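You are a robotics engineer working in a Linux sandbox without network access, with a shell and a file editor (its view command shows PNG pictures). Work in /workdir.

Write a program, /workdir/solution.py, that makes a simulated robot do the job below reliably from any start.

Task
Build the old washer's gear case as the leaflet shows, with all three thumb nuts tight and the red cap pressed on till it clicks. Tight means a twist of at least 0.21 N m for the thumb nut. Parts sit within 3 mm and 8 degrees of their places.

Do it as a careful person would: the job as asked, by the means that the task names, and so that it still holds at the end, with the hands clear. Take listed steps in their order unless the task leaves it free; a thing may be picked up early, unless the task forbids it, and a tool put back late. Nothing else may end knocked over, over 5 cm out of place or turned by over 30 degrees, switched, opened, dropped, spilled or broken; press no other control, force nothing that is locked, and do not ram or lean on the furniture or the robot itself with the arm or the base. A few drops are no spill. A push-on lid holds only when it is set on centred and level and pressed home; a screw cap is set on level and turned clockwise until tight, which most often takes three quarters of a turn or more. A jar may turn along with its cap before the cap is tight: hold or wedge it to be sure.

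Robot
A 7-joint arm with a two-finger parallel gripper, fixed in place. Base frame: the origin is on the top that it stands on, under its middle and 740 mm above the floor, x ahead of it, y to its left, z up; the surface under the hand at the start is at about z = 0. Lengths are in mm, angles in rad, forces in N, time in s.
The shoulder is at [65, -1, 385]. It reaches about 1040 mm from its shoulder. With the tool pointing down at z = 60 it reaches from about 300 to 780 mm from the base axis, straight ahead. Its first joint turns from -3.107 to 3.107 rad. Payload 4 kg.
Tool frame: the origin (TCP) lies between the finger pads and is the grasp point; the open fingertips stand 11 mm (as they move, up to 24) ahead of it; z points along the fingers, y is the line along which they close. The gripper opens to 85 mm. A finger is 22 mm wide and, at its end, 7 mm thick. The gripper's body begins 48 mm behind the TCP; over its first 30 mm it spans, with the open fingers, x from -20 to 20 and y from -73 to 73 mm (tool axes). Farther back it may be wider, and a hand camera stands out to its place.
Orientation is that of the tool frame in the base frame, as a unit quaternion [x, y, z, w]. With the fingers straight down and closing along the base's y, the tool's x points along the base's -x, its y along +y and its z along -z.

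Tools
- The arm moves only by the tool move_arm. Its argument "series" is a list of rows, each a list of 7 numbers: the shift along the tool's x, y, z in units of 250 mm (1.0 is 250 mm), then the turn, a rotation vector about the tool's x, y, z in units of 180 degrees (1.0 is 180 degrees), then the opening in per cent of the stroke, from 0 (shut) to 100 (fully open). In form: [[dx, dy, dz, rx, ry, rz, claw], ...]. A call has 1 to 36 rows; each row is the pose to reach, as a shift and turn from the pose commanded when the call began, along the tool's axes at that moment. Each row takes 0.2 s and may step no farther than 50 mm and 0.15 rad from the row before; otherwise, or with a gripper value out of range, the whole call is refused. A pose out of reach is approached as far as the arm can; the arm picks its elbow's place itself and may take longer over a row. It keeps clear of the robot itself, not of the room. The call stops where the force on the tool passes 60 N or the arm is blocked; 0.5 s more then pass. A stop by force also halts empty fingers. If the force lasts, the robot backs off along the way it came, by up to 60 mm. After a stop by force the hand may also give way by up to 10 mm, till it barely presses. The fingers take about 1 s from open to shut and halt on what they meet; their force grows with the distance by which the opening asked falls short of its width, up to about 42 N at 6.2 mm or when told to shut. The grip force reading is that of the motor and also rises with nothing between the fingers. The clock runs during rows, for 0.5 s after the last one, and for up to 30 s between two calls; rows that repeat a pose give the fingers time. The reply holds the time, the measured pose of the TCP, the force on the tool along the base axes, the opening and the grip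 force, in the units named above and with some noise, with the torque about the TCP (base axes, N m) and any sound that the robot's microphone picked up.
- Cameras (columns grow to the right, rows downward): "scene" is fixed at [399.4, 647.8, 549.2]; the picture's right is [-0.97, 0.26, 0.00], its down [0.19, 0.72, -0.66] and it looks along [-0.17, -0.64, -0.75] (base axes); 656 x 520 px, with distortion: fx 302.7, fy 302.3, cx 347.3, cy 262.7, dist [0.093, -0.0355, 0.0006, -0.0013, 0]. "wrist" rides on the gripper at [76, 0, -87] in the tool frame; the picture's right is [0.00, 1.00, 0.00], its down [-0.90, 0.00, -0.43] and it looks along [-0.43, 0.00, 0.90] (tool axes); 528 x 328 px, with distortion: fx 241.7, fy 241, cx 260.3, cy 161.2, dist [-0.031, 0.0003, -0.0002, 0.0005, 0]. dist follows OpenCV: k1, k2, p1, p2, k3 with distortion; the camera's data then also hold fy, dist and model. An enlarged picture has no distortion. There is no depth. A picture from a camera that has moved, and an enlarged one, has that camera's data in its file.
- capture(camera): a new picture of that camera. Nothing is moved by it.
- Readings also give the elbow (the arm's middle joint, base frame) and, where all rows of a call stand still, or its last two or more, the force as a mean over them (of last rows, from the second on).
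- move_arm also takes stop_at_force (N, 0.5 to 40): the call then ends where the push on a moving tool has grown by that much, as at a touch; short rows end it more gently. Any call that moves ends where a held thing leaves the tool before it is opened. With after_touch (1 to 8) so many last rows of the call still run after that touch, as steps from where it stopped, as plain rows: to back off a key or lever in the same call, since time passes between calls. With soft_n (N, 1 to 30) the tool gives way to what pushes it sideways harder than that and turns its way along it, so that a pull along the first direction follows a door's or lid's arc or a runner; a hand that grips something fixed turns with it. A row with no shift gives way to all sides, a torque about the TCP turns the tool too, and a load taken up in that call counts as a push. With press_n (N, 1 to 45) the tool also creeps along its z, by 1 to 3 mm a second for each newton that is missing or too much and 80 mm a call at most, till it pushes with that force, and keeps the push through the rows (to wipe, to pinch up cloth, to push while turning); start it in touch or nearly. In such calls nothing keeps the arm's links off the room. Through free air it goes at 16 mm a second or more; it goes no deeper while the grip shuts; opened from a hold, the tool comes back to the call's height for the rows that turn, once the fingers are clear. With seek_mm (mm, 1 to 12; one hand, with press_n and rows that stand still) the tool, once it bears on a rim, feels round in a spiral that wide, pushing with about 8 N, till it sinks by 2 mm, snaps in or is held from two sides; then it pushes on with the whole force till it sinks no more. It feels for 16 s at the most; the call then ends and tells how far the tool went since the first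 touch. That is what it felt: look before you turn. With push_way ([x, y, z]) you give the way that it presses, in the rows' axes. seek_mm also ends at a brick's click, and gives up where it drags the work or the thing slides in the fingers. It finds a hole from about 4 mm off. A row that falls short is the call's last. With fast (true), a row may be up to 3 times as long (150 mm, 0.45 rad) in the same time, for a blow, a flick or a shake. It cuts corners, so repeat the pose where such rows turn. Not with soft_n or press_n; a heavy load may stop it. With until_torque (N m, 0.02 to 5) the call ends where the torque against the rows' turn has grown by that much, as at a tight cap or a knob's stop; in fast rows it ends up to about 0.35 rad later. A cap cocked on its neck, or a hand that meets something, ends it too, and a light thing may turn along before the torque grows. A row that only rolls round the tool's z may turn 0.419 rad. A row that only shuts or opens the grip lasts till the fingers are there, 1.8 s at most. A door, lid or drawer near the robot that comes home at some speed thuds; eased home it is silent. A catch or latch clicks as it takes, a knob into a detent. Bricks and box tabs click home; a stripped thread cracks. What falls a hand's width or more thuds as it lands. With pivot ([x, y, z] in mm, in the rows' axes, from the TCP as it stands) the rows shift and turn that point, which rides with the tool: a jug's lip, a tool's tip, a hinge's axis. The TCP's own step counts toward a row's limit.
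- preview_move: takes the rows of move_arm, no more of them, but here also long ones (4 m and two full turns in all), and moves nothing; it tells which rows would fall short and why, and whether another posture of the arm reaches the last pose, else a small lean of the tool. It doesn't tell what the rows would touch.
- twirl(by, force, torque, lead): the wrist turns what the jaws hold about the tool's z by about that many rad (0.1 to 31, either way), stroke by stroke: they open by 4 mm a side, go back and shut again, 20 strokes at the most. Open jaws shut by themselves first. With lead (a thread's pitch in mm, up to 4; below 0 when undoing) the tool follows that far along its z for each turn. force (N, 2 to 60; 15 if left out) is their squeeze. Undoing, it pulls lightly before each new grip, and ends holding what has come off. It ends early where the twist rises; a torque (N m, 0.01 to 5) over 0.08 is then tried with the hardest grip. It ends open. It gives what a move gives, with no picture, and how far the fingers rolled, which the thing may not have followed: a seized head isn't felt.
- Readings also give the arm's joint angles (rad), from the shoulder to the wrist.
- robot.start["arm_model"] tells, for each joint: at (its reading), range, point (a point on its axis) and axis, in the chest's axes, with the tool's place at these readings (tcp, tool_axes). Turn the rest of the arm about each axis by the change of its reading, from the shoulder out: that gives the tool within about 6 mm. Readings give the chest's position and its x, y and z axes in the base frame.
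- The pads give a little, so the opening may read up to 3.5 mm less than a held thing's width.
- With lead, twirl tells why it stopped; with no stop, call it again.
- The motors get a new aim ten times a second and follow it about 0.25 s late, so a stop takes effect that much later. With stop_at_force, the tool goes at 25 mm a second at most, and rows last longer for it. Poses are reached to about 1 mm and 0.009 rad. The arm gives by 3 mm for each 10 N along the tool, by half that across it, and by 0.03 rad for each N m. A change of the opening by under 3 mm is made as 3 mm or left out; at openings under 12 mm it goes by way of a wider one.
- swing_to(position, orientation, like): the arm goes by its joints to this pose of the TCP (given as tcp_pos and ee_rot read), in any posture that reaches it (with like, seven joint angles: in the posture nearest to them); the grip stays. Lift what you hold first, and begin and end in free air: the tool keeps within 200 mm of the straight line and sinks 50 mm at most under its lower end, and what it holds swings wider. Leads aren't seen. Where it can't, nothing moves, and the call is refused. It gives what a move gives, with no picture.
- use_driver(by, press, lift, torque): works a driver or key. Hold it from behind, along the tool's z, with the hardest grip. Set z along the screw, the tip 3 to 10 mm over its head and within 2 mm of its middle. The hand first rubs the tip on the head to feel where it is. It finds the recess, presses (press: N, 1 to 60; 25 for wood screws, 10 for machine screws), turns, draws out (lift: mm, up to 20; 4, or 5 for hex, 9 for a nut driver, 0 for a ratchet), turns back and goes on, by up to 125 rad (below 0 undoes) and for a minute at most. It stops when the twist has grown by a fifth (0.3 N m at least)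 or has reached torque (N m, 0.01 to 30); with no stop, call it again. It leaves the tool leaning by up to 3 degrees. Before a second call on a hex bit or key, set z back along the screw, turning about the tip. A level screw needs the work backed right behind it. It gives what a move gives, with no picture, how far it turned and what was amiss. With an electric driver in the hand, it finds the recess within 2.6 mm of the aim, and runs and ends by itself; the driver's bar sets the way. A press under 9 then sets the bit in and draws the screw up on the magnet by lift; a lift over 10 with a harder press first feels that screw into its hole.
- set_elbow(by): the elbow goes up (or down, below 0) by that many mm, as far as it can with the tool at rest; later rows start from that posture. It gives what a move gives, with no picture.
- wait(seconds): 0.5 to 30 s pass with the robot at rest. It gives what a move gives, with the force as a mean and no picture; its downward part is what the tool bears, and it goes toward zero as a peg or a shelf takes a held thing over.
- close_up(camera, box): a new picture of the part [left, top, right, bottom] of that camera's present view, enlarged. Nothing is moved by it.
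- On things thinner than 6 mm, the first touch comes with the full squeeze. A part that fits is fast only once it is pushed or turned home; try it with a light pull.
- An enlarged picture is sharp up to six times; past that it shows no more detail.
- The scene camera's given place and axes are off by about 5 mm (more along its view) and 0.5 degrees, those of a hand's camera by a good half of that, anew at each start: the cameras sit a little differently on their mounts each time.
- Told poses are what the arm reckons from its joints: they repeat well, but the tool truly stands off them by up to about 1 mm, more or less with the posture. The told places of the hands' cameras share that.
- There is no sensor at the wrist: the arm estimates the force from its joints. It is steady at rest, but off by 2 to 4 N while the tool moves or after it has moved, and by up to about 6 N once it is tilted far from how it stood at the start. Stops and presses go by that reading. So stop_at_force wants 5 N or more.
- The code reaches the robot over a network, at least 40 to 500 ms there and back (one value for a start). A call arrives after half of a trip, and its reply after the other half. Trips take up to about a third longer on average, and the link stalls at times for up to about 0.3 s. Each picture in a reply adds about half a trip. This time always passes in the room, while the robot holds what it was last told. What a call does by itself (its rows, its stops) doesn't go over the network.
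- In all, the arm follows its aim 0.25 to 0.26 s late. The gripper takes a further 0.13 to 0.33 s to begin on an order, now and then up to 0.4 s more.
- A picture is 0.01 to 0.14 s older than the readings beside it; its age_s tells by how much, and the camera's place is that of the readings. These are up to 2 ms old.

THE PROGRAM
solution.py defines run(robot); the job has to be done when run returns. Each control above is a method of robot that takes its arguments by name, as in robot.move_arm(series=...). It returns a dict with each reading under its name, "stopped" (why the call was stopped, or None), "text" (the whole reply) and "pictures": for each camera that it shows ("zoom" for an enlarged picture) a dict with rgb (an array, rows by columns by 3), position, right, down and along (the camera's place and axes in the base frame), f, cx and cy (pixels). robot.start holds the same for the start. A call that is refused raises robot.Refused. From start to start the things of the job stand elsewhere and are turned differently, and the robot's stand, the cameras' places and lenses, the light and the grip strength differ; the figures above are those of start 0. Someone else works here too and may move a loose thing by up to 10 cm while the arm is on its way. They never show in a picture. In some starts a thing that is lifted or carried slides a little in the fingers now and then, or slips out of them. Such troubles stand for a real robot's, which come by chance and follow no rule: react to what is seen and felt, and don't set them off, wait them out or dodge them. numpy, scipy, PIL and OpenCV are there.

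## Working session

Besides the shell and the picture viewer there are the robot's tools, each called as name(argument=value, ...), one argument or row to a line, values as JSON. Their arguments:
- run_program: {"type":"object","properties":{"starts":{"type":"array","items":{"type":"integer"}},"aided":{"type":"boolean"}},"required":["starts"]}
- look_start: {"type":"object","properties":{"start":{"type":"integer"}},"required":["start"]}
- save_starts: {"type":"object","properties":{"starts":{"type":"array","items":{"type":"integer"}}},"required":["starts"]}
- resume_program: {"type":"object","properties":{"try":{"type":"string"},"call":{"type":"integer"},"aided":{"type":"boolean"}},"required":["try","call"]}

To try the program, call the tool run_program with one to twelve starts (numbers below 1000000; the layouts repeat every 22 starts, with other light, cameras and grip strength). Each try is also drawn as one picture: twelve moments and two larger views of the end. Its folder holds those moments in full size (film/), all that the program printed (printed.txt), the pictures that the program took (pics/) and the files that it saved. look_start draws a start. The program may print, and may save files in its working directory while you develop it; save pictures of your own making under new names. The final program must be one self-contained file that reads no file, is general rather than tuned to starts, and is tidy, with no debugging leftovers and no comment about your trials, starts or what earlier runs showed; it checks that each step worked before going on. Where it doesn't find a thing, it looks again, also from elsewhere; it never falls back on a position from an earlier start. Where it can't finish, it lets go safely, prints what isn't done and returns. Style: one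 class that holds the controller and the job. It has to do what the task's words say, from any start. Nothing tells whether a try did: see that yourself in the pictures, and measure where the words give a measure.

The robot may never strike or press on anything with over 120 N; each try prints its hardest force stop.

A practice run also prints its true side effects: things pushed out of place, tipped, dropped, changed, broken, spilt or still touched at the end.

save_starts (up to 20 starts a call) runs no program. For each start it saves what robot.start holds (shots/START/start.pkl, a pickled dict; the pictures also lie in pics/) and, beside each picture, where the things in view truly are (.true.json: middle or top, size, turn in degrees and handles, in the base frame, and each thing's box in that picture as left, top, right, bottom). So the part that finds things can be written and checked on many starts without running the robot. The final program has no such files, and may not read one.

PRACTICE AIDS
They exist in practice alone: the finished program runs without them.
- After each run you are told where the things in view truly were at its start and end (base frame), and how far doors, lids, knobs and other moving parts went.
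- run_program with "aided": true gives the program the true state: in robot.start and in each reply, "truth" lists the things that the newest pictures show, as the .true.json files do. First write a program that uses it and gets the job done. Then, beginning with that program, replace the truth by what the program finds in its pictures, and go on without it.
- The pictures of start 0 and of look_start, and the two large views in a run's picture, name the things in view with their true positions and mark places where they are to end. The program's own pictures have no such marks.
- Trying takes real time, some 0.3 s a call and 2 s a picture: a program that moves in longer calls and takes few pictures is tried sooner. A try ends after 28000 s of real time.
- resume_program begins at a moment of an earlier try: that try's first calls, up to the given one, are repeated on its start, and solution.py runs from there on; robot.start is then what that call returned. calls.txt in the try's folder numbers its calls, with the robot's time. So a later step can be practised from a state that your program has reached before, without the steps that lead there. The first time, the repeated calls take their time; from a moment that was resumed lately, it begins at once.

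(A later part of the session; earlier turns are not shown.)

```bash
cd /workdir; wc -l dev/main.py; sed -n 1,520p dev/main.py
```

```text
1468 dev/main.py
"""Assemble the washer's gear case as its leaflet shows.

Every part is a turned shape with a known half section.  The program finds the parts by
fitting the edges of those shapes to the wrist camera's pictures, measures each part again
in the hand beside the pin that it goes on, feels it home and checks it in a last picture.
Lengths are in mm, angles in rad; a pose is a 4 x 4 matrix in the robot's base frame, and a
part's own frame has its origin in the middle of its foot and z up its axis.
"""
from collections import namedtuple
from contextlib import suppress
from functools import cache
from itertools import islice, product
from types import SimpleNamespace

import cv2
import numpy as np
from scipy.ndimage import maximum_filter
from scipy.optimize import least_squares
from scipy.spatial.transform import Rotation

# Colours as the least and the most of (log red/green, log blue/green, log relative brightness).
GREY = (-.15, -.15, -9), (.17, .15, 9)
DARK = (-.15, -.15, -9), (.2, .15, .25)
LIGHT = (-.14, -.3, .1), (.2, .15, 9)
RED = (.45, -.4, -9), (9, .3, 9)
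BLUE = (-9, .2, -9), (-.1, 9, 9)
BRASS = (0, -9, -9), (.9, -.4, 9)
GREEN = (-.6, -.45, -9), (-.06, -.01, 9)

# section: corners (radius, height, how crisp that edge looks); width and depth: of the grip.
Kind = namedtuple('Kind', 'section colour width depth', defaults=(GREY, 0, 0))
KINDS = {
    'bearing': Kind([(6.2, 0, 0), (13, 0, 0), (13, 9.3, .5), (12.4, 10, 1), (7.2, 10, 1),
                     (6.2, 9, .5)], LIGHT, 26, 8),
    'bush': Kind([(5, 0, 0), (10, 0, .3), (10, 9.3, .5), (9.4, 10, .5), (7, 10, .3),
                  (7, 34.8, .5), (6, 36, 1), (4.2, 36, 1)], BRASS, 14, 18),
    'planet': Kind([(7.8, 0, 0), (16.8, 0, .2), (16.2, 16, .3), (11, 16, 0), (11, 25.3, .3),
                    (10.5, 26, .6), (7.2, 26, 1)], LIGHT, 22, 8.5),
    'sun': Kind([(0, 0, 0), (14.5, 0, .2), (14.5, 16, .3), (6, 16, .3), (6, 83.4, 1),
                 (4.6, 85, 1), (0, 85, 0)], GREY, 12, 28),
    'ring': Kind([(48.5, 0, 0), (58, 0, .3), (58, 37, .5), (56.9, 38, 1), (49.8, 38, 1),
                  (48.5, 36.7, 0)], DARK, 10.4, 6.5),
    'cover': Kind([(6.2, 0, 0), (60, 0, 0), (60, 4, .3), (59, 5, 1), (19, 5, .3), (19, 20, .5),
                   (18, 21, 1), (6.2, 21, 1)], GREY, 38, 11),
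    'nut': Kind([(4.5, 0, 0), (9, 0, 0), (9, 5, 0), (14.1, 5, 0), (14.1, 15, .2), (13.4, 16, 1),
                 (4.5, 16, 1)], DARK, 28, 11),
    'seal': Kind([(6.2, 0, 0), (15, 0, .5), (15, 9, 1), (14.45, 10, .5), (7.25, 10, .5),
                  (6.2, 8.7, 1)], BLUE, 30, 8),
    'pulley': Kind([(6.2, 0, 0), (27.8, 0, .3), (27.8, 15.5, .3), (27.5, 16, 1), (7.4, 16, 1),
                    (6.2, 15, .5)], GREY, 56, 13),
    'cap': Kind([(6.8, 0, 0), (11, 0, 0), (11, .8, .5), (11, 14, 1), (9, 16, 1), (0, 16, 0)],
                RED, 22, 12),
    'base': Kind([(0, 0, 0), (82, 0, .3), (82, 13, .5), (80.9, 14, 1), (62.5, 14, 0),
                  (62.5, 18, .5), (58.5, 18, .5), (58.5, 14, .5), (0, 14, 0)]),
    'post': Kind([(0, 0, 0), (6, 0, 0), (6, 19.8, .4), (4.85, 21, 1), (0, 21, 0)]),
    'pin': Kind([(0, 0, 0), (4, 0, 0), (4, 34, .4), (3.08, 35, 1), (0, 35, 0)]),
    'stud': Kind([(0, 0, 0), (4, 0, 0), (4, 59, .4), (3.08, 60, 1), (0, 60, 0)]),
    'pin tip': Kind([(0, 0, 0), (4, 0, 0), (4, 5, .4), (3.08, 6, 1), (0, 6, 0)]),
    'post tip': Kind([(0, 0, 0), (6, 0, 0), (6, 4.8, .4), (4.85, 6, 1), (0, 6, 0)]),
    'bush tip': Kind([(4.2, 0, 0), (7, 0, 0), (7, 4.8, .5), (6, 6, 1), (4.2, 6, 1)]),
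    'sun tip': Kind([(0, 0, 0), (6, 0, 0), (6, 4.4, .7), (4.6, 6, 1), (0, 6, 0)]),
}
PARTS = [name for name, kind in KINDS.items() if kind.width]
COUNTS = dict.fromkeys(PARTS, 1) | {'bearing': 2, 'bush': 4, 'planet': 4, 'nut': 3}
PRESS_FITS = 'bearing', 'seal', 'cap'
SLACK = {'ring': 2, 'nut': 13}       # how high over its seat a part may be left unpressed
TIPS = {'pin': 'pin tip', 'stud': 'pin tip', 'post': 'post tip', 'bush': 'bush tip',
        'sun': 'sun tip'}
PLATE = 14                   # height of the base's plate, on which post, pins and studs stand
PIN_CIRCLE, STUD_CIRCLE = 31.5, 71
EAR_RIMS, EAR_TOP = (4.9, 12.4), 5
RING_WALL = 53.25            # radius of the middle of the ring gear's wall
PITCH = 1.25                 # of the studs' thread
TIGHT = .21                  # N m
STROKE = 85                  # the gripper's widest opening
LEANS = -.63, 1.08           # how far the hand can lean before camera or wrist meet the mat
NUDGES = (0, 0), (0, 0), (1.3, 0), (-1.3, 0), (0, 1.2), (0, -1.2), (2.5, 0), (-2.5, 0)
UP = np.array([0., 0, 1])

Thing = namedtuple('Thing', 'name pose likeness', defaults=(1.,))


class Setback(Exception):
    """A step did not work out; it can be tried again."""


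def frame(origin=(0, 0, 0), turn=(0, 0, 0)):
    """The pose with this origin, turned by this rotation vector."""
    pose = np.eye(4)
    pose[:3, :3], pose[:3, 3] = Rotation.from_rotvec(turn).as_matrix(), origin
    return pose


def apply(pose, points):
    return np.asarray(points, float) @ pose[:3, :3].T + pose[:3, 3]


def turned(pose, turn, about):
    """The pose after a turn about a point of the base frame."""
    return frame(about, turn) @ frame(-np.asarray(about)) @ pose


def tool_pose(stance):
    """The tool's pose for (x, y, z, yaw, lean); yaw and lean point to the camera's side."""
    down = frame(stance[:3], UP * stance[3]) @ frame(turn=(np.pi, 0, 0))
    return down @ frame(turn=(0, stance[4], 0))


def wrapped(angle, about=0., period=2 * np.pi):
    return about + (angle - about + period / 2) % period - period / 2


def level(angle):
    """Level unit vectors at these compass angles."""
    return np.stack([np.cos(angle), np.sin(angle), 0 * angle], -1)


def spaced(count, start=0.):
    return start + np.arange(count) * 2 * np.pi / count


def square(span, step):
    """Level shifts on a square grid."""
    ticks = np.arange(-round(span / step), round(span / step) + 1) * step
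    return np.stack(np.meshgrid(ticks, ticks, [0.], indexing='ij'), -1)[:, :, 0]


def ears():
    """The middles of the cover's three ears, in its own frame."""
    return STUD_CIRCLE * level(spaced(3)) + UP * EAR_TOP


def height(name):
    return max(corner[1] for corner in KINDS[name].section)


def radius(name):
    return STUD_CIRCLE + 13 if name == 'cover' else max(c[0] for c in KINDS[name].section)


def top(thing):
    return apply(thing.pose, UP * height(thing.name))


def middle(thing):
    return apply(thing.pose, UP * height(thing.name) / 2)


def over(thing, z):
    """The thing's pose, raised by this much."""
    return frame(UP * z) @ thing.pose


def surface(thing):
    """Points all over a thing, in the base frame."""
    corners = np.array(KINDS[thing.name].section)[:, :2]
    rims = [rim for a, b in zip(corners, corners[1:])
            for rim in np.linspace(a, b, int(np.linalg.norm(b - a) / 8) + 2)[1:]]
    points = [r * level(spaced(int(r) + 10)) + UP * z for r, z in rims]
    if thing.name == 'cover':
        points += [ear + r * level(spaced(20)) for ear in ears() for r in EAR_RIMS]
    return apply(thing.pose, np.vstack(points))


@cache
def core(name, skin, solid):
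    """A part's half section less a skin, in cells of 0.1 mm from 2 mm under its foot."""
    corners = [corner[:2] for corner in KINDS[name].section] + [(0, height(name)), (0, 0)] * solid
    cells = (np.array(corners) * 10).round().astype(np.int32) + (0, 20)
    body = cv2.fillPoly(np.zeros((900, 900), np.uint8), [cells], 1)
    return cv2.erode(body, np.ones((round(20 * skin) + 1,) * 2)) > 0


def within(name, points, skin, solid=False):
    """Which points of a part's own frame lie under its skin; if solid, its bore counts too."""
    cells = np.stack([points[..., 2] + 2, np.hypot(points[..., 0], points[..., 1])]) * 10
    return core(name, skin, solid)[tuple(cells.round().clip(0, 899).astype(int))]


def overlap(one, other):
    """Whether two things would take up the same room."""
    return np.linalg.norm(middle(one) - middle(other)) < 8 or any(
        within(b.name, apply(np.linalg.inv(b.pose), surface(a)), 2.5, b.name != 'ring').any()
        for a, b in ((one, other), (other, one)))


def resting(name, turn, spot):
    """The pose of a part that is turned from upright and rests with its middle over the spot."""
    thing = Thing(name, frame(turn=turn))
    return frame(spot - np.r_[middle(thing)[:2], surface(thing)[:, 2].min()]) @ thing.pose


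def attitudes(name):
    """Turns from upright in which a fallen part may come to rest."""
    if radius(name) > 30:
        tilts = .15, .3, .45, .6
    else:
        tilts = .3, .55, .8, 1.05, 1.3, 1.55
        tilts += {'bush': (1.7, 2, 2.4, 2.8, np.pi), 'sun': (1.7,)}.get(name, ())
        tilts += (1.8, 2.1, 2.35, 2.6, 2.85, np.pi) * (name in ('planet', 'nut', 'cap'))
    density = max(26, .8 * height(name))
    return [0 * UP] + [tilt * way for tilt in tilts
                       for way in level(spaced(int(density * np.sin(tilt)) + 1))]


def waists(name):
    """Heights and widths at which a lying part can be gripped, its widest barrel first."""
    section = KINDS[name].section
    (low, high, r), *slimmer = [
        (low, high, r) for (r, low, _), (r_above, high, _) in zip(section, section[1:])
        if abs(r - r_above) < 1 and high > low + 8]
    return [((low + high) / 2, 2 * r)] + [(z, 2 * r) for low, high, r in slimmer
                                          for z in np.arange(low + 14, max(high - 6, low + 15), 12)]


def fingertip(gap):
    """How far the fingertips stand ahead of the TCP at this opening."""
    return np.sqrt(57.5 ** 2 - (gap / 2 - 5.7) ** 2) - 33


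def hand_boxes(gap):
    """The low and high corners of boxes that fill the hand, in the tool's frame with y >= 0."""
    side, tip = gap / 2, fingertip(gap)
    return np.array([[(-11, side, tip - 6), (11, side + 7, tip)],
                     [(-11, side, tip - 30), (11, side + 14, tip - 6)],
                     [(-20, side, tip - 42), (20, side + 24, tip - 25)],
                     [(-20, side, -48), (20, min(side + 40, 73), tip - 42)],
                     [(-20, 0, -78), (20, 73, -48)],
                     [(-45, 0, -330), (45, 50, -78)],
                     [(40, 0, -115), (100, 45, -62)]]).transpose(1, 0, 2)


def camera_pose(picture):
    axes = Rotation.from_matrix(np.c_[picture['right'], picture['down'], picture['along']])
    return frame(picture['position'], axes.as_rotvec())


def hues(rgb):
    """A picture in the terms in which the colours above are given."""
    logs = np.log(cv2.GaussianBlur(rgb, (0, 0), .8).astype(np.float32) + 8)
    brightness = logs.max(2) - np.median(logs.max(2))
    return np.dstack([logs[..., ::2] - logs[..., 1:2], brightness])


def is_colour(values, colour):
    return ((values > colour[0]) & (values < colour[1])).all(-1)


def sample(image, pixels):
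    """The image at these pixels (complex: column + i row), for a 2-D array of them."""
    return cv2.remap(image, pixels.real.astype(np.float32), pixels.imag.astype(np.float32),
                     cv2.INTER_LINEAR)


class Builder:
    def __init__(self, robot):
        self.robot = robot
        self.snapped = False         # whether a snap was heard since the last grasp
        self.strained = False        # whether a joint has come to its end
        self.read(robot.start)
        self.adopt_reading()
        self.opening = self.gap
        self.lens = robot.start['pictures']['wrist']
        self.eye = np.linalg.inv(self.tool) @ camera_pose(self.lens)
        self.mount = np.eye(4)       # how the wrist camera sits off its told place
        self.cast = np.zeros(3)      # the hue in which it shows grey
        model = robot.start['arm_model']
        shoulder, elbow, wrist = np.array(model['point'])[1::2]
        self.shoulder = shoulder + robot.start['chest position']
        self.links = np.linalg.norm(elbow - shoulder), np.linalg.norm(wrist - elbow)
        self.hand_length = np.linalg.norm(wrist - model['tcp'])
        self.floor = 0.              # height of the mat
        self.front = self.goal[3]    # the yaw that keeps the camera on the mat's free side
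        self.mat = self.mat_size = None
        self.backdrop = None         # points of a slope behind the mat, where the leaflet stands
        self.aloft = None            # a height at which the hand passes over that slope
        self.built, self.loose = [], []
        self.held = None             # the Thing in the hand, with its pose in the tool's frame
        self.last_seen = None        # where to begin looking for a part that is missing
        self.tried = []              # stances in which the present part was gripped or pushed
        self.fumbles = 0             # grasps in a row that have failed
        self.refuted = []            # places where a close look showed no such part
        self.doubts = []             # what could not be made sure of

    # ------------------------------------------------------------------ moving

    def read(self, reply):
        self.tool = frame(reply['tcp_pos'], Rotation.from_quat(reply['ee_rot']).as_rotvec())
        self.gap, self.torque = reply['finger_gap'], reply['ft_torque'][2]
        self.elbow, self.wrist = reply['elbow'], reply['joint angles'][-1]
        self.snapped |= 'snap' in reply['text'] or 'click' in reply['text']
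        return reply

    def adopt_reading(self):
        """Go on from the measured pose, as the arm does after a stop."""
        azimuth = np.arctan2(self.tool[1, 3], self.tool[0, 3])
        yaw = wrapped(np.arctan2(self.tool[0, 1], -self.tool[1, 1]), azimuth + self.wrist)
        self.aim = self.tool.copy()
        self.goal = np.r_[self.tool[:3, 3], yaw, np.arctan2(self.tool[2, 0], -self.tool[2, 2])]

    def send(self, rows, **options):
        """Run rows of (shift, turn); True if they ended at the force or torque asked for."""
        series = [[*(np.asarray(shift) / 250).tolist(), *(np.asarray(turn) / np.pi).tolist(),
                   float(np.clip(100 * self.opening / STROKE, 0, 100))] for shift, turn in rows]
        reply = self.read(self.robot.move_arm(series=series, **options))
        stopped = reply['stopped'] or ''
        if options and 'asked' in stopped:
            return True
        self.strained |= 'out of reach' in reply['text']
        if stopped or 'out of reach' in reply['text']:
            self.adopt_reading()
            raise Setback(stopped or 'a pose was out of reach')
        return False

    def move(self, *stances, step=45., free=True, guard=None):
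        """Go through these stances; True if a straight, guarded move met something.

        Rows count from the commanded pose, which is tracked in `aim`; in free air it is
        drawn toward the measured pose, so that what error is left gets smaller.
        """
        path = [self.goal]
        for stance in stances:
            change = stance - path[-1]
            count = max(np.linalg.norm(change[:3]) / step, np.linalg.norm(change[3:]) / .13, 1)
            path += list(np.linspace(path[-1], stance, int(np.ceil(count)) + 1)[1:])
        for first in range(1, len(path), 22):
            piece = path[first:first + 22]
            poses = [np.linalg.inv(self.aim) @ tool_pose(stance) for stance in piece]
            met = self.send([(pose[:3, 3], Rotation.from_matrix(pose[:3, :3]).as_rotvec())
                             for pose in poses], **({'stop_at_force': guard} if guard else {}))
            way, self.goal = (piece[-1] - self.goal)[:3], piece[-1].copy()
            if met:
                self.goal[:3] -= way * (way @ (self.goal[:3] - self.tool[:3, 3])) / (way @ way)
            self.aim = tool_pose(self.goal)
            if met:
                return True
        if free and not guard:
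            error = np.linalg.inv(self.aim) @ self.tool
            self.aim = self.aim @ frame(.5 * error[:3, 3],
                                        .3 * Rotation.from_matrix(error[:3, :3]).as_rotvec())
        return False

    def rise_to(self, z, **options):
        return self.move(np.r_[self.goal[:2], z, self.goal[3:]], **options)

    def grip(self, opening):
        self.opening = opening
        self.send([((0, 0, 0), (0, 0, 0))])

    def touch(self, lowest):
        """Sink till the fingertips rest firmly on something; how high they stand there."""
        for _ in range(3):
            self.rise_to(lowest, step=3, guard=7)
            touched = self.tool[2, 3]
            self.rise_to(touched - 3, free=False)
            if self.tool[2, 3] > touched - 1.2:
                return self.tool[2, 3] - fingertip(self.opening)
        raise Setback('nothing was felt where it should be')

    def release(self):
        """Take the load off the arm and open the fingers a little."""
        self.rise_to(max(self.tool[2, 3] - 1, self.goal[2]), free=False)
        self.grip(max(self.gap, self.opening) + 6)

    def roll(self, angle, sink=0., **options):
        """Roll the upright hand clockwise from above; True if it ended at the torque asked for."""
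        count = int(abs(angle) / .41) + 1
        shares = np.arange(1, count + 1) / count
        met = self.send([(UP * sink * share, UP * angle * share) for share in shares], **options)
        if met:
            self.adopt_reading()
        else:
            self.goal -= 0, 0, sink, angle, 0
            self.aim = self.aim @ frame(UP * sink, UP * angle)
        return met

    def azimuth(self, point):
        return wrapped(np.arctan2(*(point - self.shoulder)[1::-1]), self.front)

    def reaches(self, stance):
        """Whether the arm gets there; leaning far at a slant to the arm turns its wrist over."""
        wrist = apply(tool_pose(stance), (0, 0, -self.hand_length))
        aside = abs(stance[3] - self.azimuth(stance[:3]))
        far = np.linalg.norm((stance[:3] - self.shoulder)[:2]) > 450
        return (275 < np.linalg.norm(wrist - self.shoulder) < sum(self.links) - 25 and aside < 2.6
                and (stance[4] < .52 or aside < .35 or far and 1.35 < aside < 1.7))

    def raise_elbow(self):
        """Bring the elbow back up, away from the room, if it has sunk to one side."""
        line = apply(self.tool, (0, 0, -self.hand_length)) - self.shoulder
        (upper, lower), span = self.links, np.linalg.norm(line)
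        along = (upper ** 2 - lower ** 2 + span ** 2) / (2 * span)
        highest = along * line[2] + np.sqrt(max(upper ** 2 - along ** 2, 0)) * np.hypot(*line[:2])
        sunk = self.shoulder[2] + highest / span - self.elbow[2]
        if sunk > 25:
            self.read(self.robot.set_elbow(by=float(sunk)))

    def untwist(self):
        """Swing the arm back into the posture that it began in, high over the mat's front."""
        stance = np.r_[apply(self.mat, (self.mat_size[0] / 4, 0, self.aloft)), self.front, 0]
        for place in (np.r_[self.goal[:2], stance[2]], stance[:3]):
            with suppress(Setback):
                self.move(np.r_[place, self.goal[3:]])
        with suppress(self.robot.Refused):
            self.read(self.robot.swing_to(
                position=stance[:3].tolist(), like=self.robot.start['joint angles'],
                orientation=Rotation.from_matrix(tool_pose(stance)[:3, :3]).as_quat().tolist()))
        self.adopt_reading()
        self.strained = False

    def clear_height(self, stance):
        """The least height of the TCP at which hand and load pass over everything here."""
        below = fingertip(min(self.opening, self.gap)) + 11 * abs(stance[4])
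        width = self.gap / 2 + 55 + 200 * (abs(stance[4]) > .4)
        if self.held:
            pose = tool_pose(np.r_[0, 0, 0, stance[3:]]) @ self.held.pose
            load = surface(Thing(self.held.name, pose))
            spread = np.hypot(*load.T[:2]).max()
            below, width = max(below, .08 * spread - load[:, 2].min()), max(width, spread + 20)
        tops = [middle(thing)[2] + height(thing.name) / 2 * abs(thing.pose[2, 2])
                + radius(thing.name) * np.hypot(*thing.pose[:2, 2])
                for things, doubt in ((self.built, 0), (self.loose, 60)) for thing in things
                if np.linalg.norm(middle(thing)[:2] - stance[:2])
                < width + radius(thing.name) + doubt]
        return max(tops + [self.floor + height('ring')]) + 12 + below

    def withdraw(self):
        """Rise straight out of whatever is near, unless the hand is clear already."""
        if self.goal[2] < self.clear_height(self.goal) - 1:
            self.rise_to(self.clear_height(self.goal))

    def travel(self, stance):
        """Go straight up, across as low as is safe, and stop above or at the stance."""
        corners, leaning = [self.goal, stance], max(abs(self.goal[4]), abs(stance[4])) > .4
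        if leaning:
            corners[1:1] = [np.r_[corner[:4], 0] for corner in corners]
        path = np.vstack([
            np.linspace(a, b, 2 + int(max(np.linalg.norm((b - a)[:2]) / 30, abs(b - a)[4] / .13)))
            for a, b in zip(corners, corners[1:])])
        heights = np.array([self.clear_height(point) for point in path])
        heights[0], heights[-1] = max(heights[0], self.goal[2]), max(heights[-1], stance[2])
        end = np.r_[stance[:2], heights[-1], stance[3:]]
        apart = abs(np.arange(len(path)) - np.arange(len(path))[:, None]).clip(1) - 1
        heights = (heights - 25 * apart).max(1)
        path[:, 2] = np.minimum(np.maximum.accumulate(heights),
                                np.maximum.accumulate(heights[::-1])[::-1])
        path = np.vstack([path, end])
        turning = np.cumsum(abs(np.diff(path[:, 3:], axis=0, prepend=path[:1, 3:])).sum(1))
        legs = turning // (.6 if leaning else 2.4)
        for leg in np.unique(legs):
            self.move(*path[legs == leg])
            if legs[-1]:
                self.raise_elbow()

    def others(self, thing):
        return [other for other in self.built + self.loose if other is not thing]

    def roomiest(self, choices, skip=None):
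        """Of (cost, stance, gap) choices, the cheapest stance and gap, crowding included."""
        things = [surface(thing) for thing in self.others(skip)] + [self.backdrop]
        points, firsts = np.vstack(things), np.cumsum([0] + [len(some) for some in things[:-1]])
        best, least = None, np.inf
        for cost, stance, gap in sorted(choices, key=lambda choice: choice[0]):
            if cost < least and self.reaches(stance) and self.reaches(stance + (0, 0, 80, 0, 0)):
                local = apply(np.linalg.inv(tool_pose(stance)), points)[:, None]
                local[..., 1] = abs(local[..., 1])
                room = np.linalg.norm(local - local.clip(*hand_boxes(gap)), axis=2).min(1)
                cost += ((7 - np.minimum.reduceat(room, firsts)).clip(0) ** 2).sum()
                cost += 250 * (room < 1).any() + 1000 * (room[firsts[-1]:] < 5).any()
                if cost < least:
                    best, least = (stance, gap), cost
        if best is None:
            raise Setback('the place is out of reach')
        return best

    def yaws(self, span=90, step=7.5):
        """(cost, yaw) for yaws round the one that keeps the camera on the mat's free side."""
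        turns = np.radians(np.arange(-span, span + 1, step))
        return zip(4 * abs(turns), self.front + turns)

    # ------------------------------------------------------------------ seeing

    def look(self, points, margin):
        """An enlarged wrist picture of these points with a margin round them."""
        around = (np.reshape(points, (-1, 1, 3)) + margin * level(spaced(8))).reshape(-1, 3)
        local = apply(np.linalg.inv(self.tool @ self.eye @ self.mount), around)
        pixels = self.lens['f'] * local[:, :2] / local[:, 2:].clip(10)
        pixels += self.lens['cx'], self.lens['cy']
        full = np.array(self.lens['rgb'].shape[1::-1])
        low, high = pixels.min(0).clip(0, full), pixels.max(0).clip(0, full)
        size = full * np.clip(((high - low) / full).max(), 1 / 6, 1)
        corner = ((low + high - size) / 2).clip(0, full - size)
        box = [round(float(edge)) for edge in (*corner, *(corner + size))]
        reply = self.robot.close_up(camera='wrist', box=box)
        return self.make_view(reply['pictures']['zoom'], self.tool, self.gap)

    def make_view(self, picture, tool, gap):
        """A picture with its camera's pose and a map of its edges' directions."""
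        smooth = cv2.GaussianBlur(np.log(picture['rgb'].astype(np.float32) + 30), (0, 0), .8)
        slopes = [cv2.Sobel(smooth, cv2.CV_32F, *order, scale=.125) for order in ((1, 0), (0, 1))]
        tensor = ((slopes[0] + 1j * slopes[1]) ** 2).sum(2)
        power = np.abs(tensor).astype(np.float32)
        rows, columns = np.indices(power.shape)
        here, across = columns + 1j * rows, np.exp(.5j * np.angle(tensor))
        ridge = (power >= sample(power, here + across)) & (power > sample(power, here - across))
        noise = 12 * np.median(power) + 1e-5
        edges = ridge * tensor / (power + noise)
        told = camera_pose(picture)
        return SimpleNamespace(
            told=told, camera=told @ self.mount, f=picture['f'], tool=tool, gap=gap,
            centre=picture['cx'] + 1j * picture['cy'], slopes=slopes, noise=noise, blurred={},
            edges=np.dstack([edges.real, edges.imag]).astype(np.float32),
            hues=hues(picture['rgb']), glare=(picture['rgb'].max(2) > 235).astype(np.float32))

    @staticmethod
    def project(view, points):
        local = (points - view.camera[:3, 3]) @ view.camera[:3, :3]
        return view.centre + view.f * (local[..., 0] + 1j * local[..., 1]) / local[..., 2]

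    def in_sight(self, view, name, pose, points):
```

```bash
cd /workdir; sed -n 520,1000p dev/main.py
```

```text
    def in_sight(self, view, name, pose, points):
        """Which of a part's own points are hidden neither by itself nor by the fingers."""
        rays = apply(np.linalg.inv(pose), view.camera[:3, 3]) - points
        rays /= np.linalg.norm(rays, axis=1, keepdims=True)
        way = points[:, None] + rays[:, None] * np.geomspace(.5, 90, 40)[:, None]
        hidden = within(name, way, .2)
        x, y, z = apply(np.linalg.inv(view.tool) @ pose, way).transpose(2, 0, 1)
        behind, aside = fingertip(view.gap) - z, abs(y) - view.gap / 2
        hidden |= (abs(x) < 12) & (behind > -1) & (aside > -.3) & (aside < 9 + .7 * behind)
        pixels = self.project(view, apply(pose, points))
        rows, columns = view.edges.shape[:2]
        return (~hidden.any(1) & (abs(pixels.real - columns / 2) < columns / 2 - 3)
                & (abs(pixels.imag - rows / 2) < rows / 2 - 3))

    def outline(self, view, name, pose):
        """Points, directions and weights of the edges that a part shows, in its own frame."""
        section, lying = KINDS[name].section, pose[2, 2] < .8
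        rims = [(UP * z, r, max(weight, .7 * lying)) for r, z, weight in section
                if r and (weight or lying)]
        if name == 'cover':
            rims += [(ear, r, 1) for ear in ears() for r in EAR_RIMS]
        pieces = []
        for centre, r, weight in rims:
            angles = spaced(int(np.clip(4 * r, 28, 90)))
            pieces.append(np.c_[centre + r * level(angles), level(angles + np.pi / 2),
                                np.full(len(angles), weight)])
        eye = apply(np.linalg.inv(pose), view.camera[:3, 3])
        for (r, low, _), (r_above, high, _) in zip(section, section[1:]):
            if (abs(r - r_above) < (1 if lying else .1) and high > low + (4 if lying else 12)
                    and np.hypot(*eye[:2]) > 2 * r):
                grazing = np.arccos(r / np.hypot(*eye[:2])) * np.array([-1, 1])
                steps = (np.arange(low + 1, high - .9) if lying
                         else np.linspace(low + 2, high - 2, 12))
                pieces += [np.r_[r * side + UP * z, UP, 1 if lying else .5][None]
                           for side in level(np.arctan2(eye[1], eye[0]) + grazing) for z in steps]
        edge = np.vstack(pieces)
        edge = edge[self.in_sight(view, name, pose, edge[:, :3])]
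        return edge[:, :3], edge[:, 3:6], edge[:, 6]

    def normals(self, view, pose, points, directions):
        along = (self.project(view, apply(pose, points + .1 * directions))
                 - self.project(view, apply(pose, points)))
        return 1j * along / (abs(along) + 1e-9)

    def match(self, view, pose, outline, shifts, blur):
        """How well the picture's edges follow the outline (about 0 to 1) at each shift."""
        points, directions, weights = outline
        if not len(points) or not len(shifts):
            return np.zeros(len(shifts))
        blur = round(max(blur, 1.) * 4) / 4
        if blur not in view.blurred:
            view.blurred[blur] = cv2.GaussianBlur(view.edges, (0, 0), blur) * blur * 2.5
        wanted = self.normals(view, pose, points, directions) ** 2
        scores = []
        for some in np.array_split(shifts, len(shifts) // 2000 + 1):
            pixels = self.project(view, apply(pose, points) + some[:, None])
            seen = sample(view.blurred[blur], pixels)
            agree = (seen[..., 0] * wanted.real + seen[..., 1] * wanted.imag).clip(-.5, 1)
            scores.append(agree @ weights / max(weights.sum(), 20))
        return np.concatenate(scores)

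    def fit(self, view, name, guesses, span, rise=0., axes=(), tries=5, doubt=0.):
        """The pose that best explains the picture near one of the guesses, and its score.

        It may lie `span` to the side and `rise` higher or lower, and may turn about `axes`;
        each millimetre away from the first guess counts `doubt` against it.
        """
        ray = top(Thing(name, guesses[0])) - view.camera[:3, 3]
        distance, ray = np.linalg.norm(ray), ray / ray[2]
        scale, leverage = view.f / distance, .6 * distance / max(radius(name), height(name) / 3)

        def peaks(poses, span, step, reach, count):
            lift = step * leverage
            lifts = np.arange(-int(reach / lift + .5), int(reach / lift + .5) + 1) * lift
            shifts = square(span, step)[:, :, None] + lifts[:, None] * ray
            scores = [self.match(view, pose, self.outline(view, name, pose),
                                 shifts.reshape(-1, 3), .6 * step * scale) for pose in poses]
            scores = np.reshape(scores, (-1, *shifts.shape[:3]))
            cells = np.argwhere(scores == maximum_filter(scores, 3))
            cells = cells[np.argsort(-scores[tuple(cells.T)])[:count]]
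            return [frame(shifts[tuple(cell[1:])]) @ poses[cell[0]] for cell in cells]

        coarse, results = max(span / 7, .1), []
        starts = [(pose, coarse) for pose in peaks(guesses, span, coarse, rise, tries)]
        for pose, step in starts + [(guesses[0], .6)] * (doubt > 0):
            while step * scale > 1.2:
                pose, = peaks([pose], 1.5 * step, step / 3, min(rise, 1.5 * step * leverage), 1)
                step /= 3
            pose = self.polish(view, name, pose, [ray * rise], axes)
            score = self.match(view, pose, self.outline(view, name, pose), np.zeros((1, 3)), 1)[0]
            strayed = np.linalg.norm((pose - guesses[0])[:3, 3])
            results.append((score - doubt * strayed, pose, score))
        return max(results, key=lambda result: result[0])[1:]

    def polish(self, view, name, pose, slides, axes):
        """Move the outline onto the nearest edges, to a fraction of a pixel."""
        points, directions, weights = self.outline(view, name, pose)
        if len(points) < 10:
            return pose
        slides = np.vstack([np.eye(3)[:2] * 10, slides])
        turns = np.reshape(axes, (-1, 3))
        pivot, ticks = top(Thing(name, pose)), np.arange(-3, 3.1, .5)

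        def moved(x):
            return frame(x[:3] @ slides) @ turned(pose, x[3:] @ turns, pivot)

        x = np.zeros(3 + len(turns))
        for _ in range(3):
            across = self.normals(view, moved(x), points, directions)[:, None]
            start = self.project(view, apply(moved(x), points))
            line = start[:, None] + across * ticks
            slope = (sample(view.slopes[0], line) * across.real[..., None]
                     + sample(view.slopes[1], line) * across.imag[..., None])
            power = (slope ** 2).sum(2)
            peaks = (power[:, 1:-1] >= power[:, :-2]) & (power[:, 1:-1] > power[:, 2:])
            peak = (peaks * power[:, 1:-1] * np.exp(-.4 * ticks[1:-1] ** 2)).argmax(1) + 1
            before, at, after = (np.sqrt(power[np.arange(len(peak)), peak + k]) for k in (-1, 0, 1))
            fraction = .5 * (before - after) / np.minimum(before - 2 * at + after, -1e-9)
            found = start + across[:, 0] * (ticks[peak] + .5 * fraction.clip(-1, 1))
            trust = np.sqrt(weights * peaks.any(1) * at ** 2 / (at ** 2 + view.noise))

            def misses(x):
                off = (self.project(view, apply(moved(x), points)) - found) * across[:, 0].conj()
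                return np.r_[trust * off.real, x]

            x = least_squares(misses, x, loss='cauchy', f_scale=.5, max_nfev=8).x
        return moved(x)

    def tint(self, view, name, pose):
        """The shares of a part's surface, and of a rim round it, that show the part's colour."""
        corners, spokes = np.array(KINDS[name].section)[:, :2], level(spaced(24))
        eye = apply(np.linalg.inv(pose), view.camera[:3, 3])
        points, areas = [], []
        for (r, z), (dr, dz) in zip((corners[1:] + corners[:-1]) / 2, np.diff(corners, axis=0)):
            points.append(r * spokes + UP * z)
            areas.append(r * ((dz * spokes - dr * UP) @ eye).clip(0))
        points, areas = np.vstack(points), np.concatenate(areas)
        areas = areas * self.in_sight(view, name, pose, points)
        body = np.vstack([(r + 2.5) * spokes + UP * z for r, z in corners])
        body = self.project(view, apply(pose, body))
        rim = body[cv2.convexHull(np.c_[body.real, body.imag].astype(np.float32),
                                  returnPoints=False).ravel()]
        pixels = self.project(view, apply(pose, points))[None]
        inside, outside = (is_colour(sample(view.hues, some)[0] - self.cast, KINDS[name].colour)
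                           for some in (pixels, rim[None]))
        areas = areas * (inside | (sample(view.glare, pixels)[0] < .3))
        return inside @ areas / (areas.sum() + 1e-6), outside.mean()

    def judge(self, view, name, pose, score):
        """A fitted part as a Thing, with how like it looks in outline and colour together."""
        inside, outside = self.tint(view, name, pose)
        return Thing(name, pose, score * (1 + inside - outside) / 2 * (inside > .25))

    def fit_tilted(self, view, name, guesses, span, rise):
        """Like fit, for a part whose axis may point anywhere near that of a guess.

        Unless it is free to `rise`, it rests on the mat.
        """
        pose, score = self.fit(view, name, guesses, span, rise, tries=2)
        for step in (.14, .07, .03):
            guesses = [turned(pose, pose[:3, :3] @ turn, middle(Thing(name, pose)))
                       for turn in square(step, step).reshape(-1, 3)]
            guesses = [self.grounded(view, Thing(name, guess), 0 if rise else np.inf).pose
                       for guess in guesses]
            pose, score = self.fit(view, name, guesses, 3, min(rise, 3), .1 * pose[:3, :2].T, 1)
        return pose, score

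    def grounded(self, view, thing, limit):
        """The thing slid along the line of sight onto the mat, unless it is `limit` above it."""
        lift = surface(thing)[:, 2].min() - self.floor
        return self.nearer(view, thing, -lift * (lift < limit))

    @staticmethod
    def nearer(view, thing, rise):
        """The thing slid toward the camera till it is this much higher."""
        ray = middle(thing) - view.camera[:3, 3]
        return thing._replace(pose=frame(ray * rise / ray[2]) @ thing.pose)

    def settled(self, view, thing, doubt, others):
        """The thing on the mat or on what lies under it; None if that is over `doubt` away."""
        if surface(thing)[:, 2].min() < self.floor - doubt:
            return None
        thing = self.grounded(view, thing, 3.5)
        others = [other for other in others if np.linalg.norm((middle(other) - middle(thing))[:2])
                  < radius(other.name) + radius(thing.name) + 70]
        for rise in range(0, doubt + 1, 2):
            raised = self.nearer(view, thing, rise)
            if not any(overlap(raised, other) for other in others):
                return raised
        return None

    def candidates(self, view, name, spot, span, fallen=False):
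        """Parts of this kind that may stand round the spot or, if fallen, lie there anyhow."""
        poses = [resting(name, turn, spot) for turn in (attitudes(name) if fallen else [0 * UP])]
        shifts = square(span, 2.5)
        scale = view.f / np.linalg.norm(spot - view.camera[:3, 3])
        coloured = is_colour(view.hues - self.cast, KINDS[name].colour).astype(np.float32)
        coloured = cv2.blur(coloured, (int(2 * radius(name) * scale) + 1,) * 2)
        likely = sample(coloured, self.project(view, shifts + middle(Thing(name, poses[0])))) > .12
        scores = np.zeros((len(poses), *likely.shape))
        for pose, layer in zip(poses, scores):
            points, directions, weights = self.outline(view, name, pose)
            crisp = np.flatnonzero(weights > (.1 if fallen else .5))[::2]
            outline = points[crisp], directions[crisp], weights[crisp]
            layer[likely] = self.match(view, pose, outline, shifts[likely], 1.5 * scale)
        best, count, leads = scores.max(0), 7 if radius(name) < 20 else 2, []
        peaks = np.argwhere((best == maximum_filter(best, 5)) & (best > .16))
        known = self.project(view, self.look_alikes(name))
        for row, column in sorted(peaks, key=lambda peak: -best[tuple(peak)])[:12 * count]:
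            nearby = scores[:, max(row - 1, 0):row + 2, max(column - 1, 0):column + 2].max((1, 2))
            guesses = [frame(shifts[row, column]) @ poses[k] for k in np.argsort(-nearby)[:4]]
            guess = self.judge(view, name, guesses[0], best[row, column])
            is_known = (abs(known - self.project(view, middle(guess))) < 8 * scale).any()
            if guess.likeness and not (fallen and is_known):
                leads.append((guess.likeness, guesses))
        found = []
        for _, guesses in sorted(leads, key=lambda lead: -lead[0])[:count]:
            if name == 'cover':
                guesses = [guesses[0] @ frame(turn=UP * a) for a in np.arange(0, 2.09, .07)]
            if fallen:
                fitted = self.fit_tilted(view, name, guesses, 4, 12 * (spot[2] > self.floor))
            else:
                fitted = self.fit(view, name, guesses, 3, 15 * (name == 'base'), tries=1)
            found.append(self.judge(view, name, *fitted))
        return found

    def look_alikes(self, name):
        """The places of known things that might be taken for a fallen part of this kind."""
        places = list(self.refuted)
        for thing in self.built + self.loose:
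            if thing.name == name or thing.name in PARTS and radius(thing.name) < 20:
                places.append(middle(thing))
            elif thing.name == 'cover':
                places.extend(apply(thing.pose, ears()))
        return np.reshape(places, (-1, 3))

    # ------------------------------------------------------------------ finding things

    def find_mat(self):
        """Find the green mat that the job is laid out on, in the scene camera's picture."""
        picture, cells = self.robot.start['pictures']['scene'], square(1000, 8)
        toward = np.sign(np.cross(self.goal[:3], picture['position'])[2])
        for swing in (.4 * toward, .4 * toward, None):
            local = apply(np.linalg.inv(camera_pose(picture)), cells)
            rays = (local[..., 0] + 1j * local[..., 1]) / local[..., 2].clip(1)
            spread = abs(rays) ** 2
            rays *= 1 + picture['dist'][0] * spread + picture['dist'][1] * spread ** 2
            colours = hues(picture['rgb'])
            green = is_colour(colours, GREEN) & (colours[..., :2].sum(2) < -.21)
            pixels = picture['f'] * rays + picture['cx'] + 1j * picture['cy']
            mask = sample(green.astype(np.uint8), pixels) * (spread < 2.5)
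            mask = cv2.morphologyEx(mask, cv2.MORPH_OPEN, np.ones((3, 3)))
            mask = cv2.morphologyEx(mask, cv2.MORPH_CLOSE, np.ones((9, 9)))
            _, labels, stats, _ = cv2.connectedComponentsWithStats(mask)
            areas = stats[1:, cv2.CC_STAT_AREA] * 8 ** 2
            if areas.max(initial=0) > 250 ** 2:
                break
            if swing is None:
                raise RuntimeError('the mat was not found')
            aside = apply(frame(turn=UP * swing), self.goal[:3])
            self.move(np.r_[aside, self.goal[3] + swing, 0])
            picture = self.robot.capture(camera='scene')['pictures']['scene']
        mat = cells[labels == areas.argmax() + 1, :2]
        centre, size, degrees = cv2.minAreaRect(mat.astype(np.float32))
        across = np.radians(degrees) + np.pi / 2 * (size[0] > size[1])
        self.front = wrapped(across, np.arctan2(centre[1], centre[0]), np.pi)
        self.mat, self.mat_size = frame((*centre, 0), UP * self.front), np.sort(size)
        behind, along = np.mgrid[0:300:20, -500:500:20].reshape(2, -1)
        self.backdrop = apply(self.mat, np.c_[-min(size) / 2 - behind, along, 1.2 * behind])
        self.aloft = self.backdrop[:, 2].max() + 25

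    def tiles(self, margin):
        """Spots whose pictures together cover the mat and a margin round it."""
        extent = self.mat_size + 2 * margin
        rows, columns = (((np.arange(n) + .5) / n - .5) * length for length, n
                         in zip(extent, np.ceil(extent / (320, 290)).astype(int)))
        spots = [apply(self.mat, (x, y, 0)) for y in columns for x in rows]
        first, last = (np.linalg.norm(spots[k] - self.tool[:3, 3]) for k in (0, -1))
        return spots[::-1] if last < first else spots

    def overview(self, spot, turn=0., above=285.):
        """A picture from high up of the mat round the spot."""
        spot, yaw = np.r_[spot[:2], self.floor], self.front + turn
        stance = np.r_[spot + 20 * level(yaw) + above * UP, yaw, 0]
        for _ in range(40):
            if not self.reaches(stance):
                out = (stance[:3] - self.shoulder)[:2]
                stance[:2] += 10 * out / np.linalg.norm(out) * np.sign(400 - np.linalg.norm(out))
        self.opening = STROKE
        self.travel(stance)
        return self.look(spot, above / 1.9)

    def take_stock(self, view, spot):
        """Enter the upright parts that the view shows round the spot, in place of those known."""
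        spot = np.r_[spot[:2], self.floor]
        self.loose = [thing for thing in self.loose if np.linalg.norm(middle(thing) - spot) > 130]
        wanted = [name for name in PARTS if self.count(name, self.built) < COUNTS[name]]
        self.enter([thing for name in wanted for thing in self.candidates(view, name, spot, 175)])

    def enter(self, found):
        """Add to the loose parts; where two claim the same room, keep the likelier one."""
        found, self.loose = [thing for thing in found if thing] + self.loose, []
        for thing in sorted(found, key=lambda thing: -thing.likeness - radius(thing.name) / 150):
            if thing.likeness > .27 and self.missing(thing.name) and self.has_room(thing):
                self.loose.append(thing)

    def forget(self, thing):
        """Strike a part from the loose ones; a search for it would begin where it was."""
        self.loose = [other for other in self.loose if other is not thing]
        self.last_seen = middle(thing)

    def has_room(self, thing):
        """Whether the thing can be where it seems to be: by the mat, and where nothing else is."""
        outside = abs(apply(np.linalg.inv(self.mat), middle(thing))[:2]) - self.mat_size / 2
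        return (outside.max() < 60
                and all(np.linalg.norm(middle(thing) - spot) > 6 for spot in self.refuted)
                and not any(overlap(thing, other) for other in self.built + self.loose))

    def is_borne(self, thing):
        """Whether the mat or some known thing lies close enough under the thing to bear it."""
        return surface(thing)[:, 2].min() < self.floor + 24 or any(
            overlap(Thing(thing.name, over(thing, -drop)), other)
            for drop in (8, 16, 24) for other in self.built + self.loose)

    def missing(self, name):
        """How many parts of this kind are neither built in nor known to lie somewhere."""
        return COUNTS[name] - self.count(name, self.built + self.loose)

    @staticmethod
    def count(name, things):
        return sum(thing.name == name for thing in things)

    def survey(self):
        """Find the base, measure it, and list the parts."""
        self.find_mat()
        for margin in (0, 0, 120):
            try:
                self.move(np.r_[self.goal[:2], self.aloft, self.goal[3:]],
                          np.r_[self.mat[:2, 3], self.aloft, self.front, 0])
                self.raise_elbow()
                views = [(self.overview(spot), spot) for spot in self.tiles(margin)]
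                found = [thing for view, spot in views
                         for thing in self.candidates(view, 'base', spot, 175)
                         if thing.likeness > .3]
                if not found:
                    raise Setback('it was not found')
                self.measure_base(max(found, key=lambda thing: thing.likeness).pose[:3, 3])
                break
            except Setback as setback:
                print(f'base: {setback}')
                self.untwist()
        else:
            raise RuntimeError('the base could not be measured')
        for view, spot in views:
            view.camera = view.told @ self.mount
            self.take_stock(view, spot)

    @staticmethod
    def pegs(layout):
        """Post, pins and studs for a layout (x, y, z of the base, pins' and studs' heading)."""
        plate = layout[:3] + UP * PLATE
        pins = plate + PIN_CIRCLE * level(spaced(4, layout[3]))
        studs = plate + STUD_CIRCLE * level(spaced(3, layout[4]))
        return [Thing(name, frame(foot)) for name, feet
                in (('post', [plate]), ('pin', pins), ('stud', studs)) for foot in feet]

    def heading(self, view, name, plate, circle, count):
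        """The turn of a circle of equal pegs round the base's middle."""
        pose, nearby = frame(plate), square(4, .8).reshape(-1, 3)
        points, directions, weights = self.outline(view, name, pose)
        crisp, angles = weights == 1, spaced(180)
        shifts = (circle * level(angles)[:, None] + nearby).reshape(-1, 3)
        outline = points[crisp], directions[crisp], weights[crisp]
        scores = self.match(view, pose, outline, shifts, 1)
        return angles[scores.reshape(count, 180 // count, -1).max(2).sum(0).argmax()]

    def measure_base(self, foot):
        """Measure the base's pegs and the camera's seat together, from views and one touch."""
        views = []
        for aside, above, turn in ((70, 190, 0), (0, 135, -1.57), (0, 135, 0), (0, 135, 1.57)):
            place = foot + aside * level(self.front + np.pi / 2) + above * UP
            self.move(np.r_[place, self.front + turn, 0])
            views.append(self.look(foot + UP * np.array([[PLATE], [75]]), STUD_CIRCLE + 12))
        foot = self.fit(views[2], 'base', [frame(foot)], 10, rise=12)[0][:3, 3]
        layout = np.r_[foot, self.heading(views[2], 'pin', foot + UP * PLATE, PIN_CIRCLE, 4),
                       self.heading(views[2], 'stud', foot + UP * PLATE, STUD_CIRCLE, 3)]
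        layout = self.adjust(views, layout, 8, 20)
        grey = self.project(views[2], foot + UP * PLATE + 47 * level(spaced(40)))
        self.cast[:2] = np.median(sample(views[2].hues, grey[None])[0, :, :2], axis=0)
        post = top(self.pegs(layout)[0])
        self.opening = 0
        between_pins = wrapped(layout[3] + np.pi / 4, self.front, np.pi / 2)
        self.move(np.r_[post[:2], self.goal[2], between_pins, 0])
        self.rise_to(post[2] + 16 + fingertip(0))
        layout[2] += self.touch(post[2] - 16 + fingertip(0)) - post[2]
        self.rise_to(foot[2] + 135)
        layout = self.adjust(views, self.adjust(views, layout, 6, .05), 2, .05)
        self.floor = layout[2]
        self.built = [Thing('base', frame(layout[:3], UP * layout[4]))] + self.pegs(layout)

    def adjust(self, views, layout, span, height_doubt):
        """Fit the layout and the camera's seat to where the pegs' tops appear in the views."""
        sightings = []
        for view in views:
            for index, peg in enumerate(self.pegs(layout)):
                pose, score = self.fit(view, peg.name, [peg.pose], span, tries=1)
                if score > .3:
                    seen = self.project(view, top(Thing(peg.name, pose)))
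                    sightings.append((view, index, seen))
        if len(sightings) < 14:
            raise Setback('its pins were not seen well enough')

        def misses(x):
            self.mount = frame(x[5:8], x[8:])
            tops = [top(peg) for peg in self.pegs(x[:5])]
            for view in views:
                view.camera = view.told @ self.mount
            off = np.array([self.project(view, tops[k]) - seen for view, k, seen in sightings])
            return np.r_[off.real, off.imag, (x[2] - layout[2]) / height_doubt,
                         x[5:8] / 10, x[8:] / .016]

        best = least_squares(misses, np.r_[layout, np.zeros(6)], loss='soft_l1', f_scale=.4,
                             x_scale=[1, 1, 1, .02, .02, 1, 1, 1, .01, .01, .01]).x
        misses(best)
        return best[:5]

    def search(self, name):
        """Look for a missing part where it was last seen, then all over the mat, and again."""
        base, looks = self.built[0].pose[:3, 3], []
        for turn in (0., .5, -.5):
            looks += [(self.last_seen, turn, 285.), (self.last_seen, turn - 1.1, 200.),
                      (base, turn + 1.1, 200.)]
            looks += [(spot, turn, 285.) for spot in self.tiles(80 * max(turn, 0))]
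        for spot, turn, above in looks:
            try:
                self.regroup()
                spot, view = np.r_[spot[:2], self.floor], self.overview(spot, turn, above)
                if above > 250:
                    self.take_stock(view, spot)
                if not self.missing(name):
                    return
                found = self.candidates(view, name, spot, .6 * above, fallen=True)
                for z in (25, 58) if np.linalg.norm(spot - base) < 200 else ():
                    found += self.candidates(view, name, base + UP * z, 85, fallen=True)
                found = [self.settled(view, thing, 20, self.others(None))
                         for thing in found if thing.likeness > .2]
                found = sorted(filter(None, found), key=lambda thing: -thing.likeness)
                for thing in islice(filter(self.is_borne, filter(self.has_room, found)), 3):
                    self.enter([self.locate(thing)])
                    if not self.missing(name):
                        return
            except Setback as setback:
                print(f'While looking for the {name}: {setback}')
            if above < 250:
                self.refuted = []
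        raise RuntimeError(f'a {name} was not found')

    def locate(self, thing):
        """Look closely at a loose part and return it as it is seen now, or None."""
        name, (x, y, z) = thing.name, middle(thing)
        self.opening = min(2 * radius(name), KINDS[name].width + 12) + 6
        z += 20 if thing.pose[2, 2] > .9 else 55 + height(name) / 2
        hover = [(cost + 60 * lean, np.r_[x, y, z, yaw, lean])
                 for cost, yaw in self.yaws() for lean in np.arange(6) * .07]
        self.travel(min((choice for choice in hover if self.reaches(choice[1] + (0, 0, 90, 0, 0))),
                        key=lambda choice: choice[0], default=hover[72])[1])
        seen = self.recognise(self.look(surface(thing), 12), thing)
        if not seen or seen.likeness < .36:
            # In a wider picture the gears' teeth blur into the circles that are looked for.
            wider = self.recognise(self.look(middle(thing), 100), thing)
            if wider and wider.likeness > (seen.likeness + .15 if seen else .36):
                seen = wider
        if not seen:
            self.refuted.append(middle(thing))
        return seen

    def recognise(self, view, thing):
        """The part that a close view shows near the thing's place, if any."""
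        name = thing.name
        spins = np.radians([0, -2, 2, -4, 4, -6, 6]) if name == 'cover' else [0]
        guesses = [thing.pose @ frame(turn=UP * spin) for spin in spins]
```

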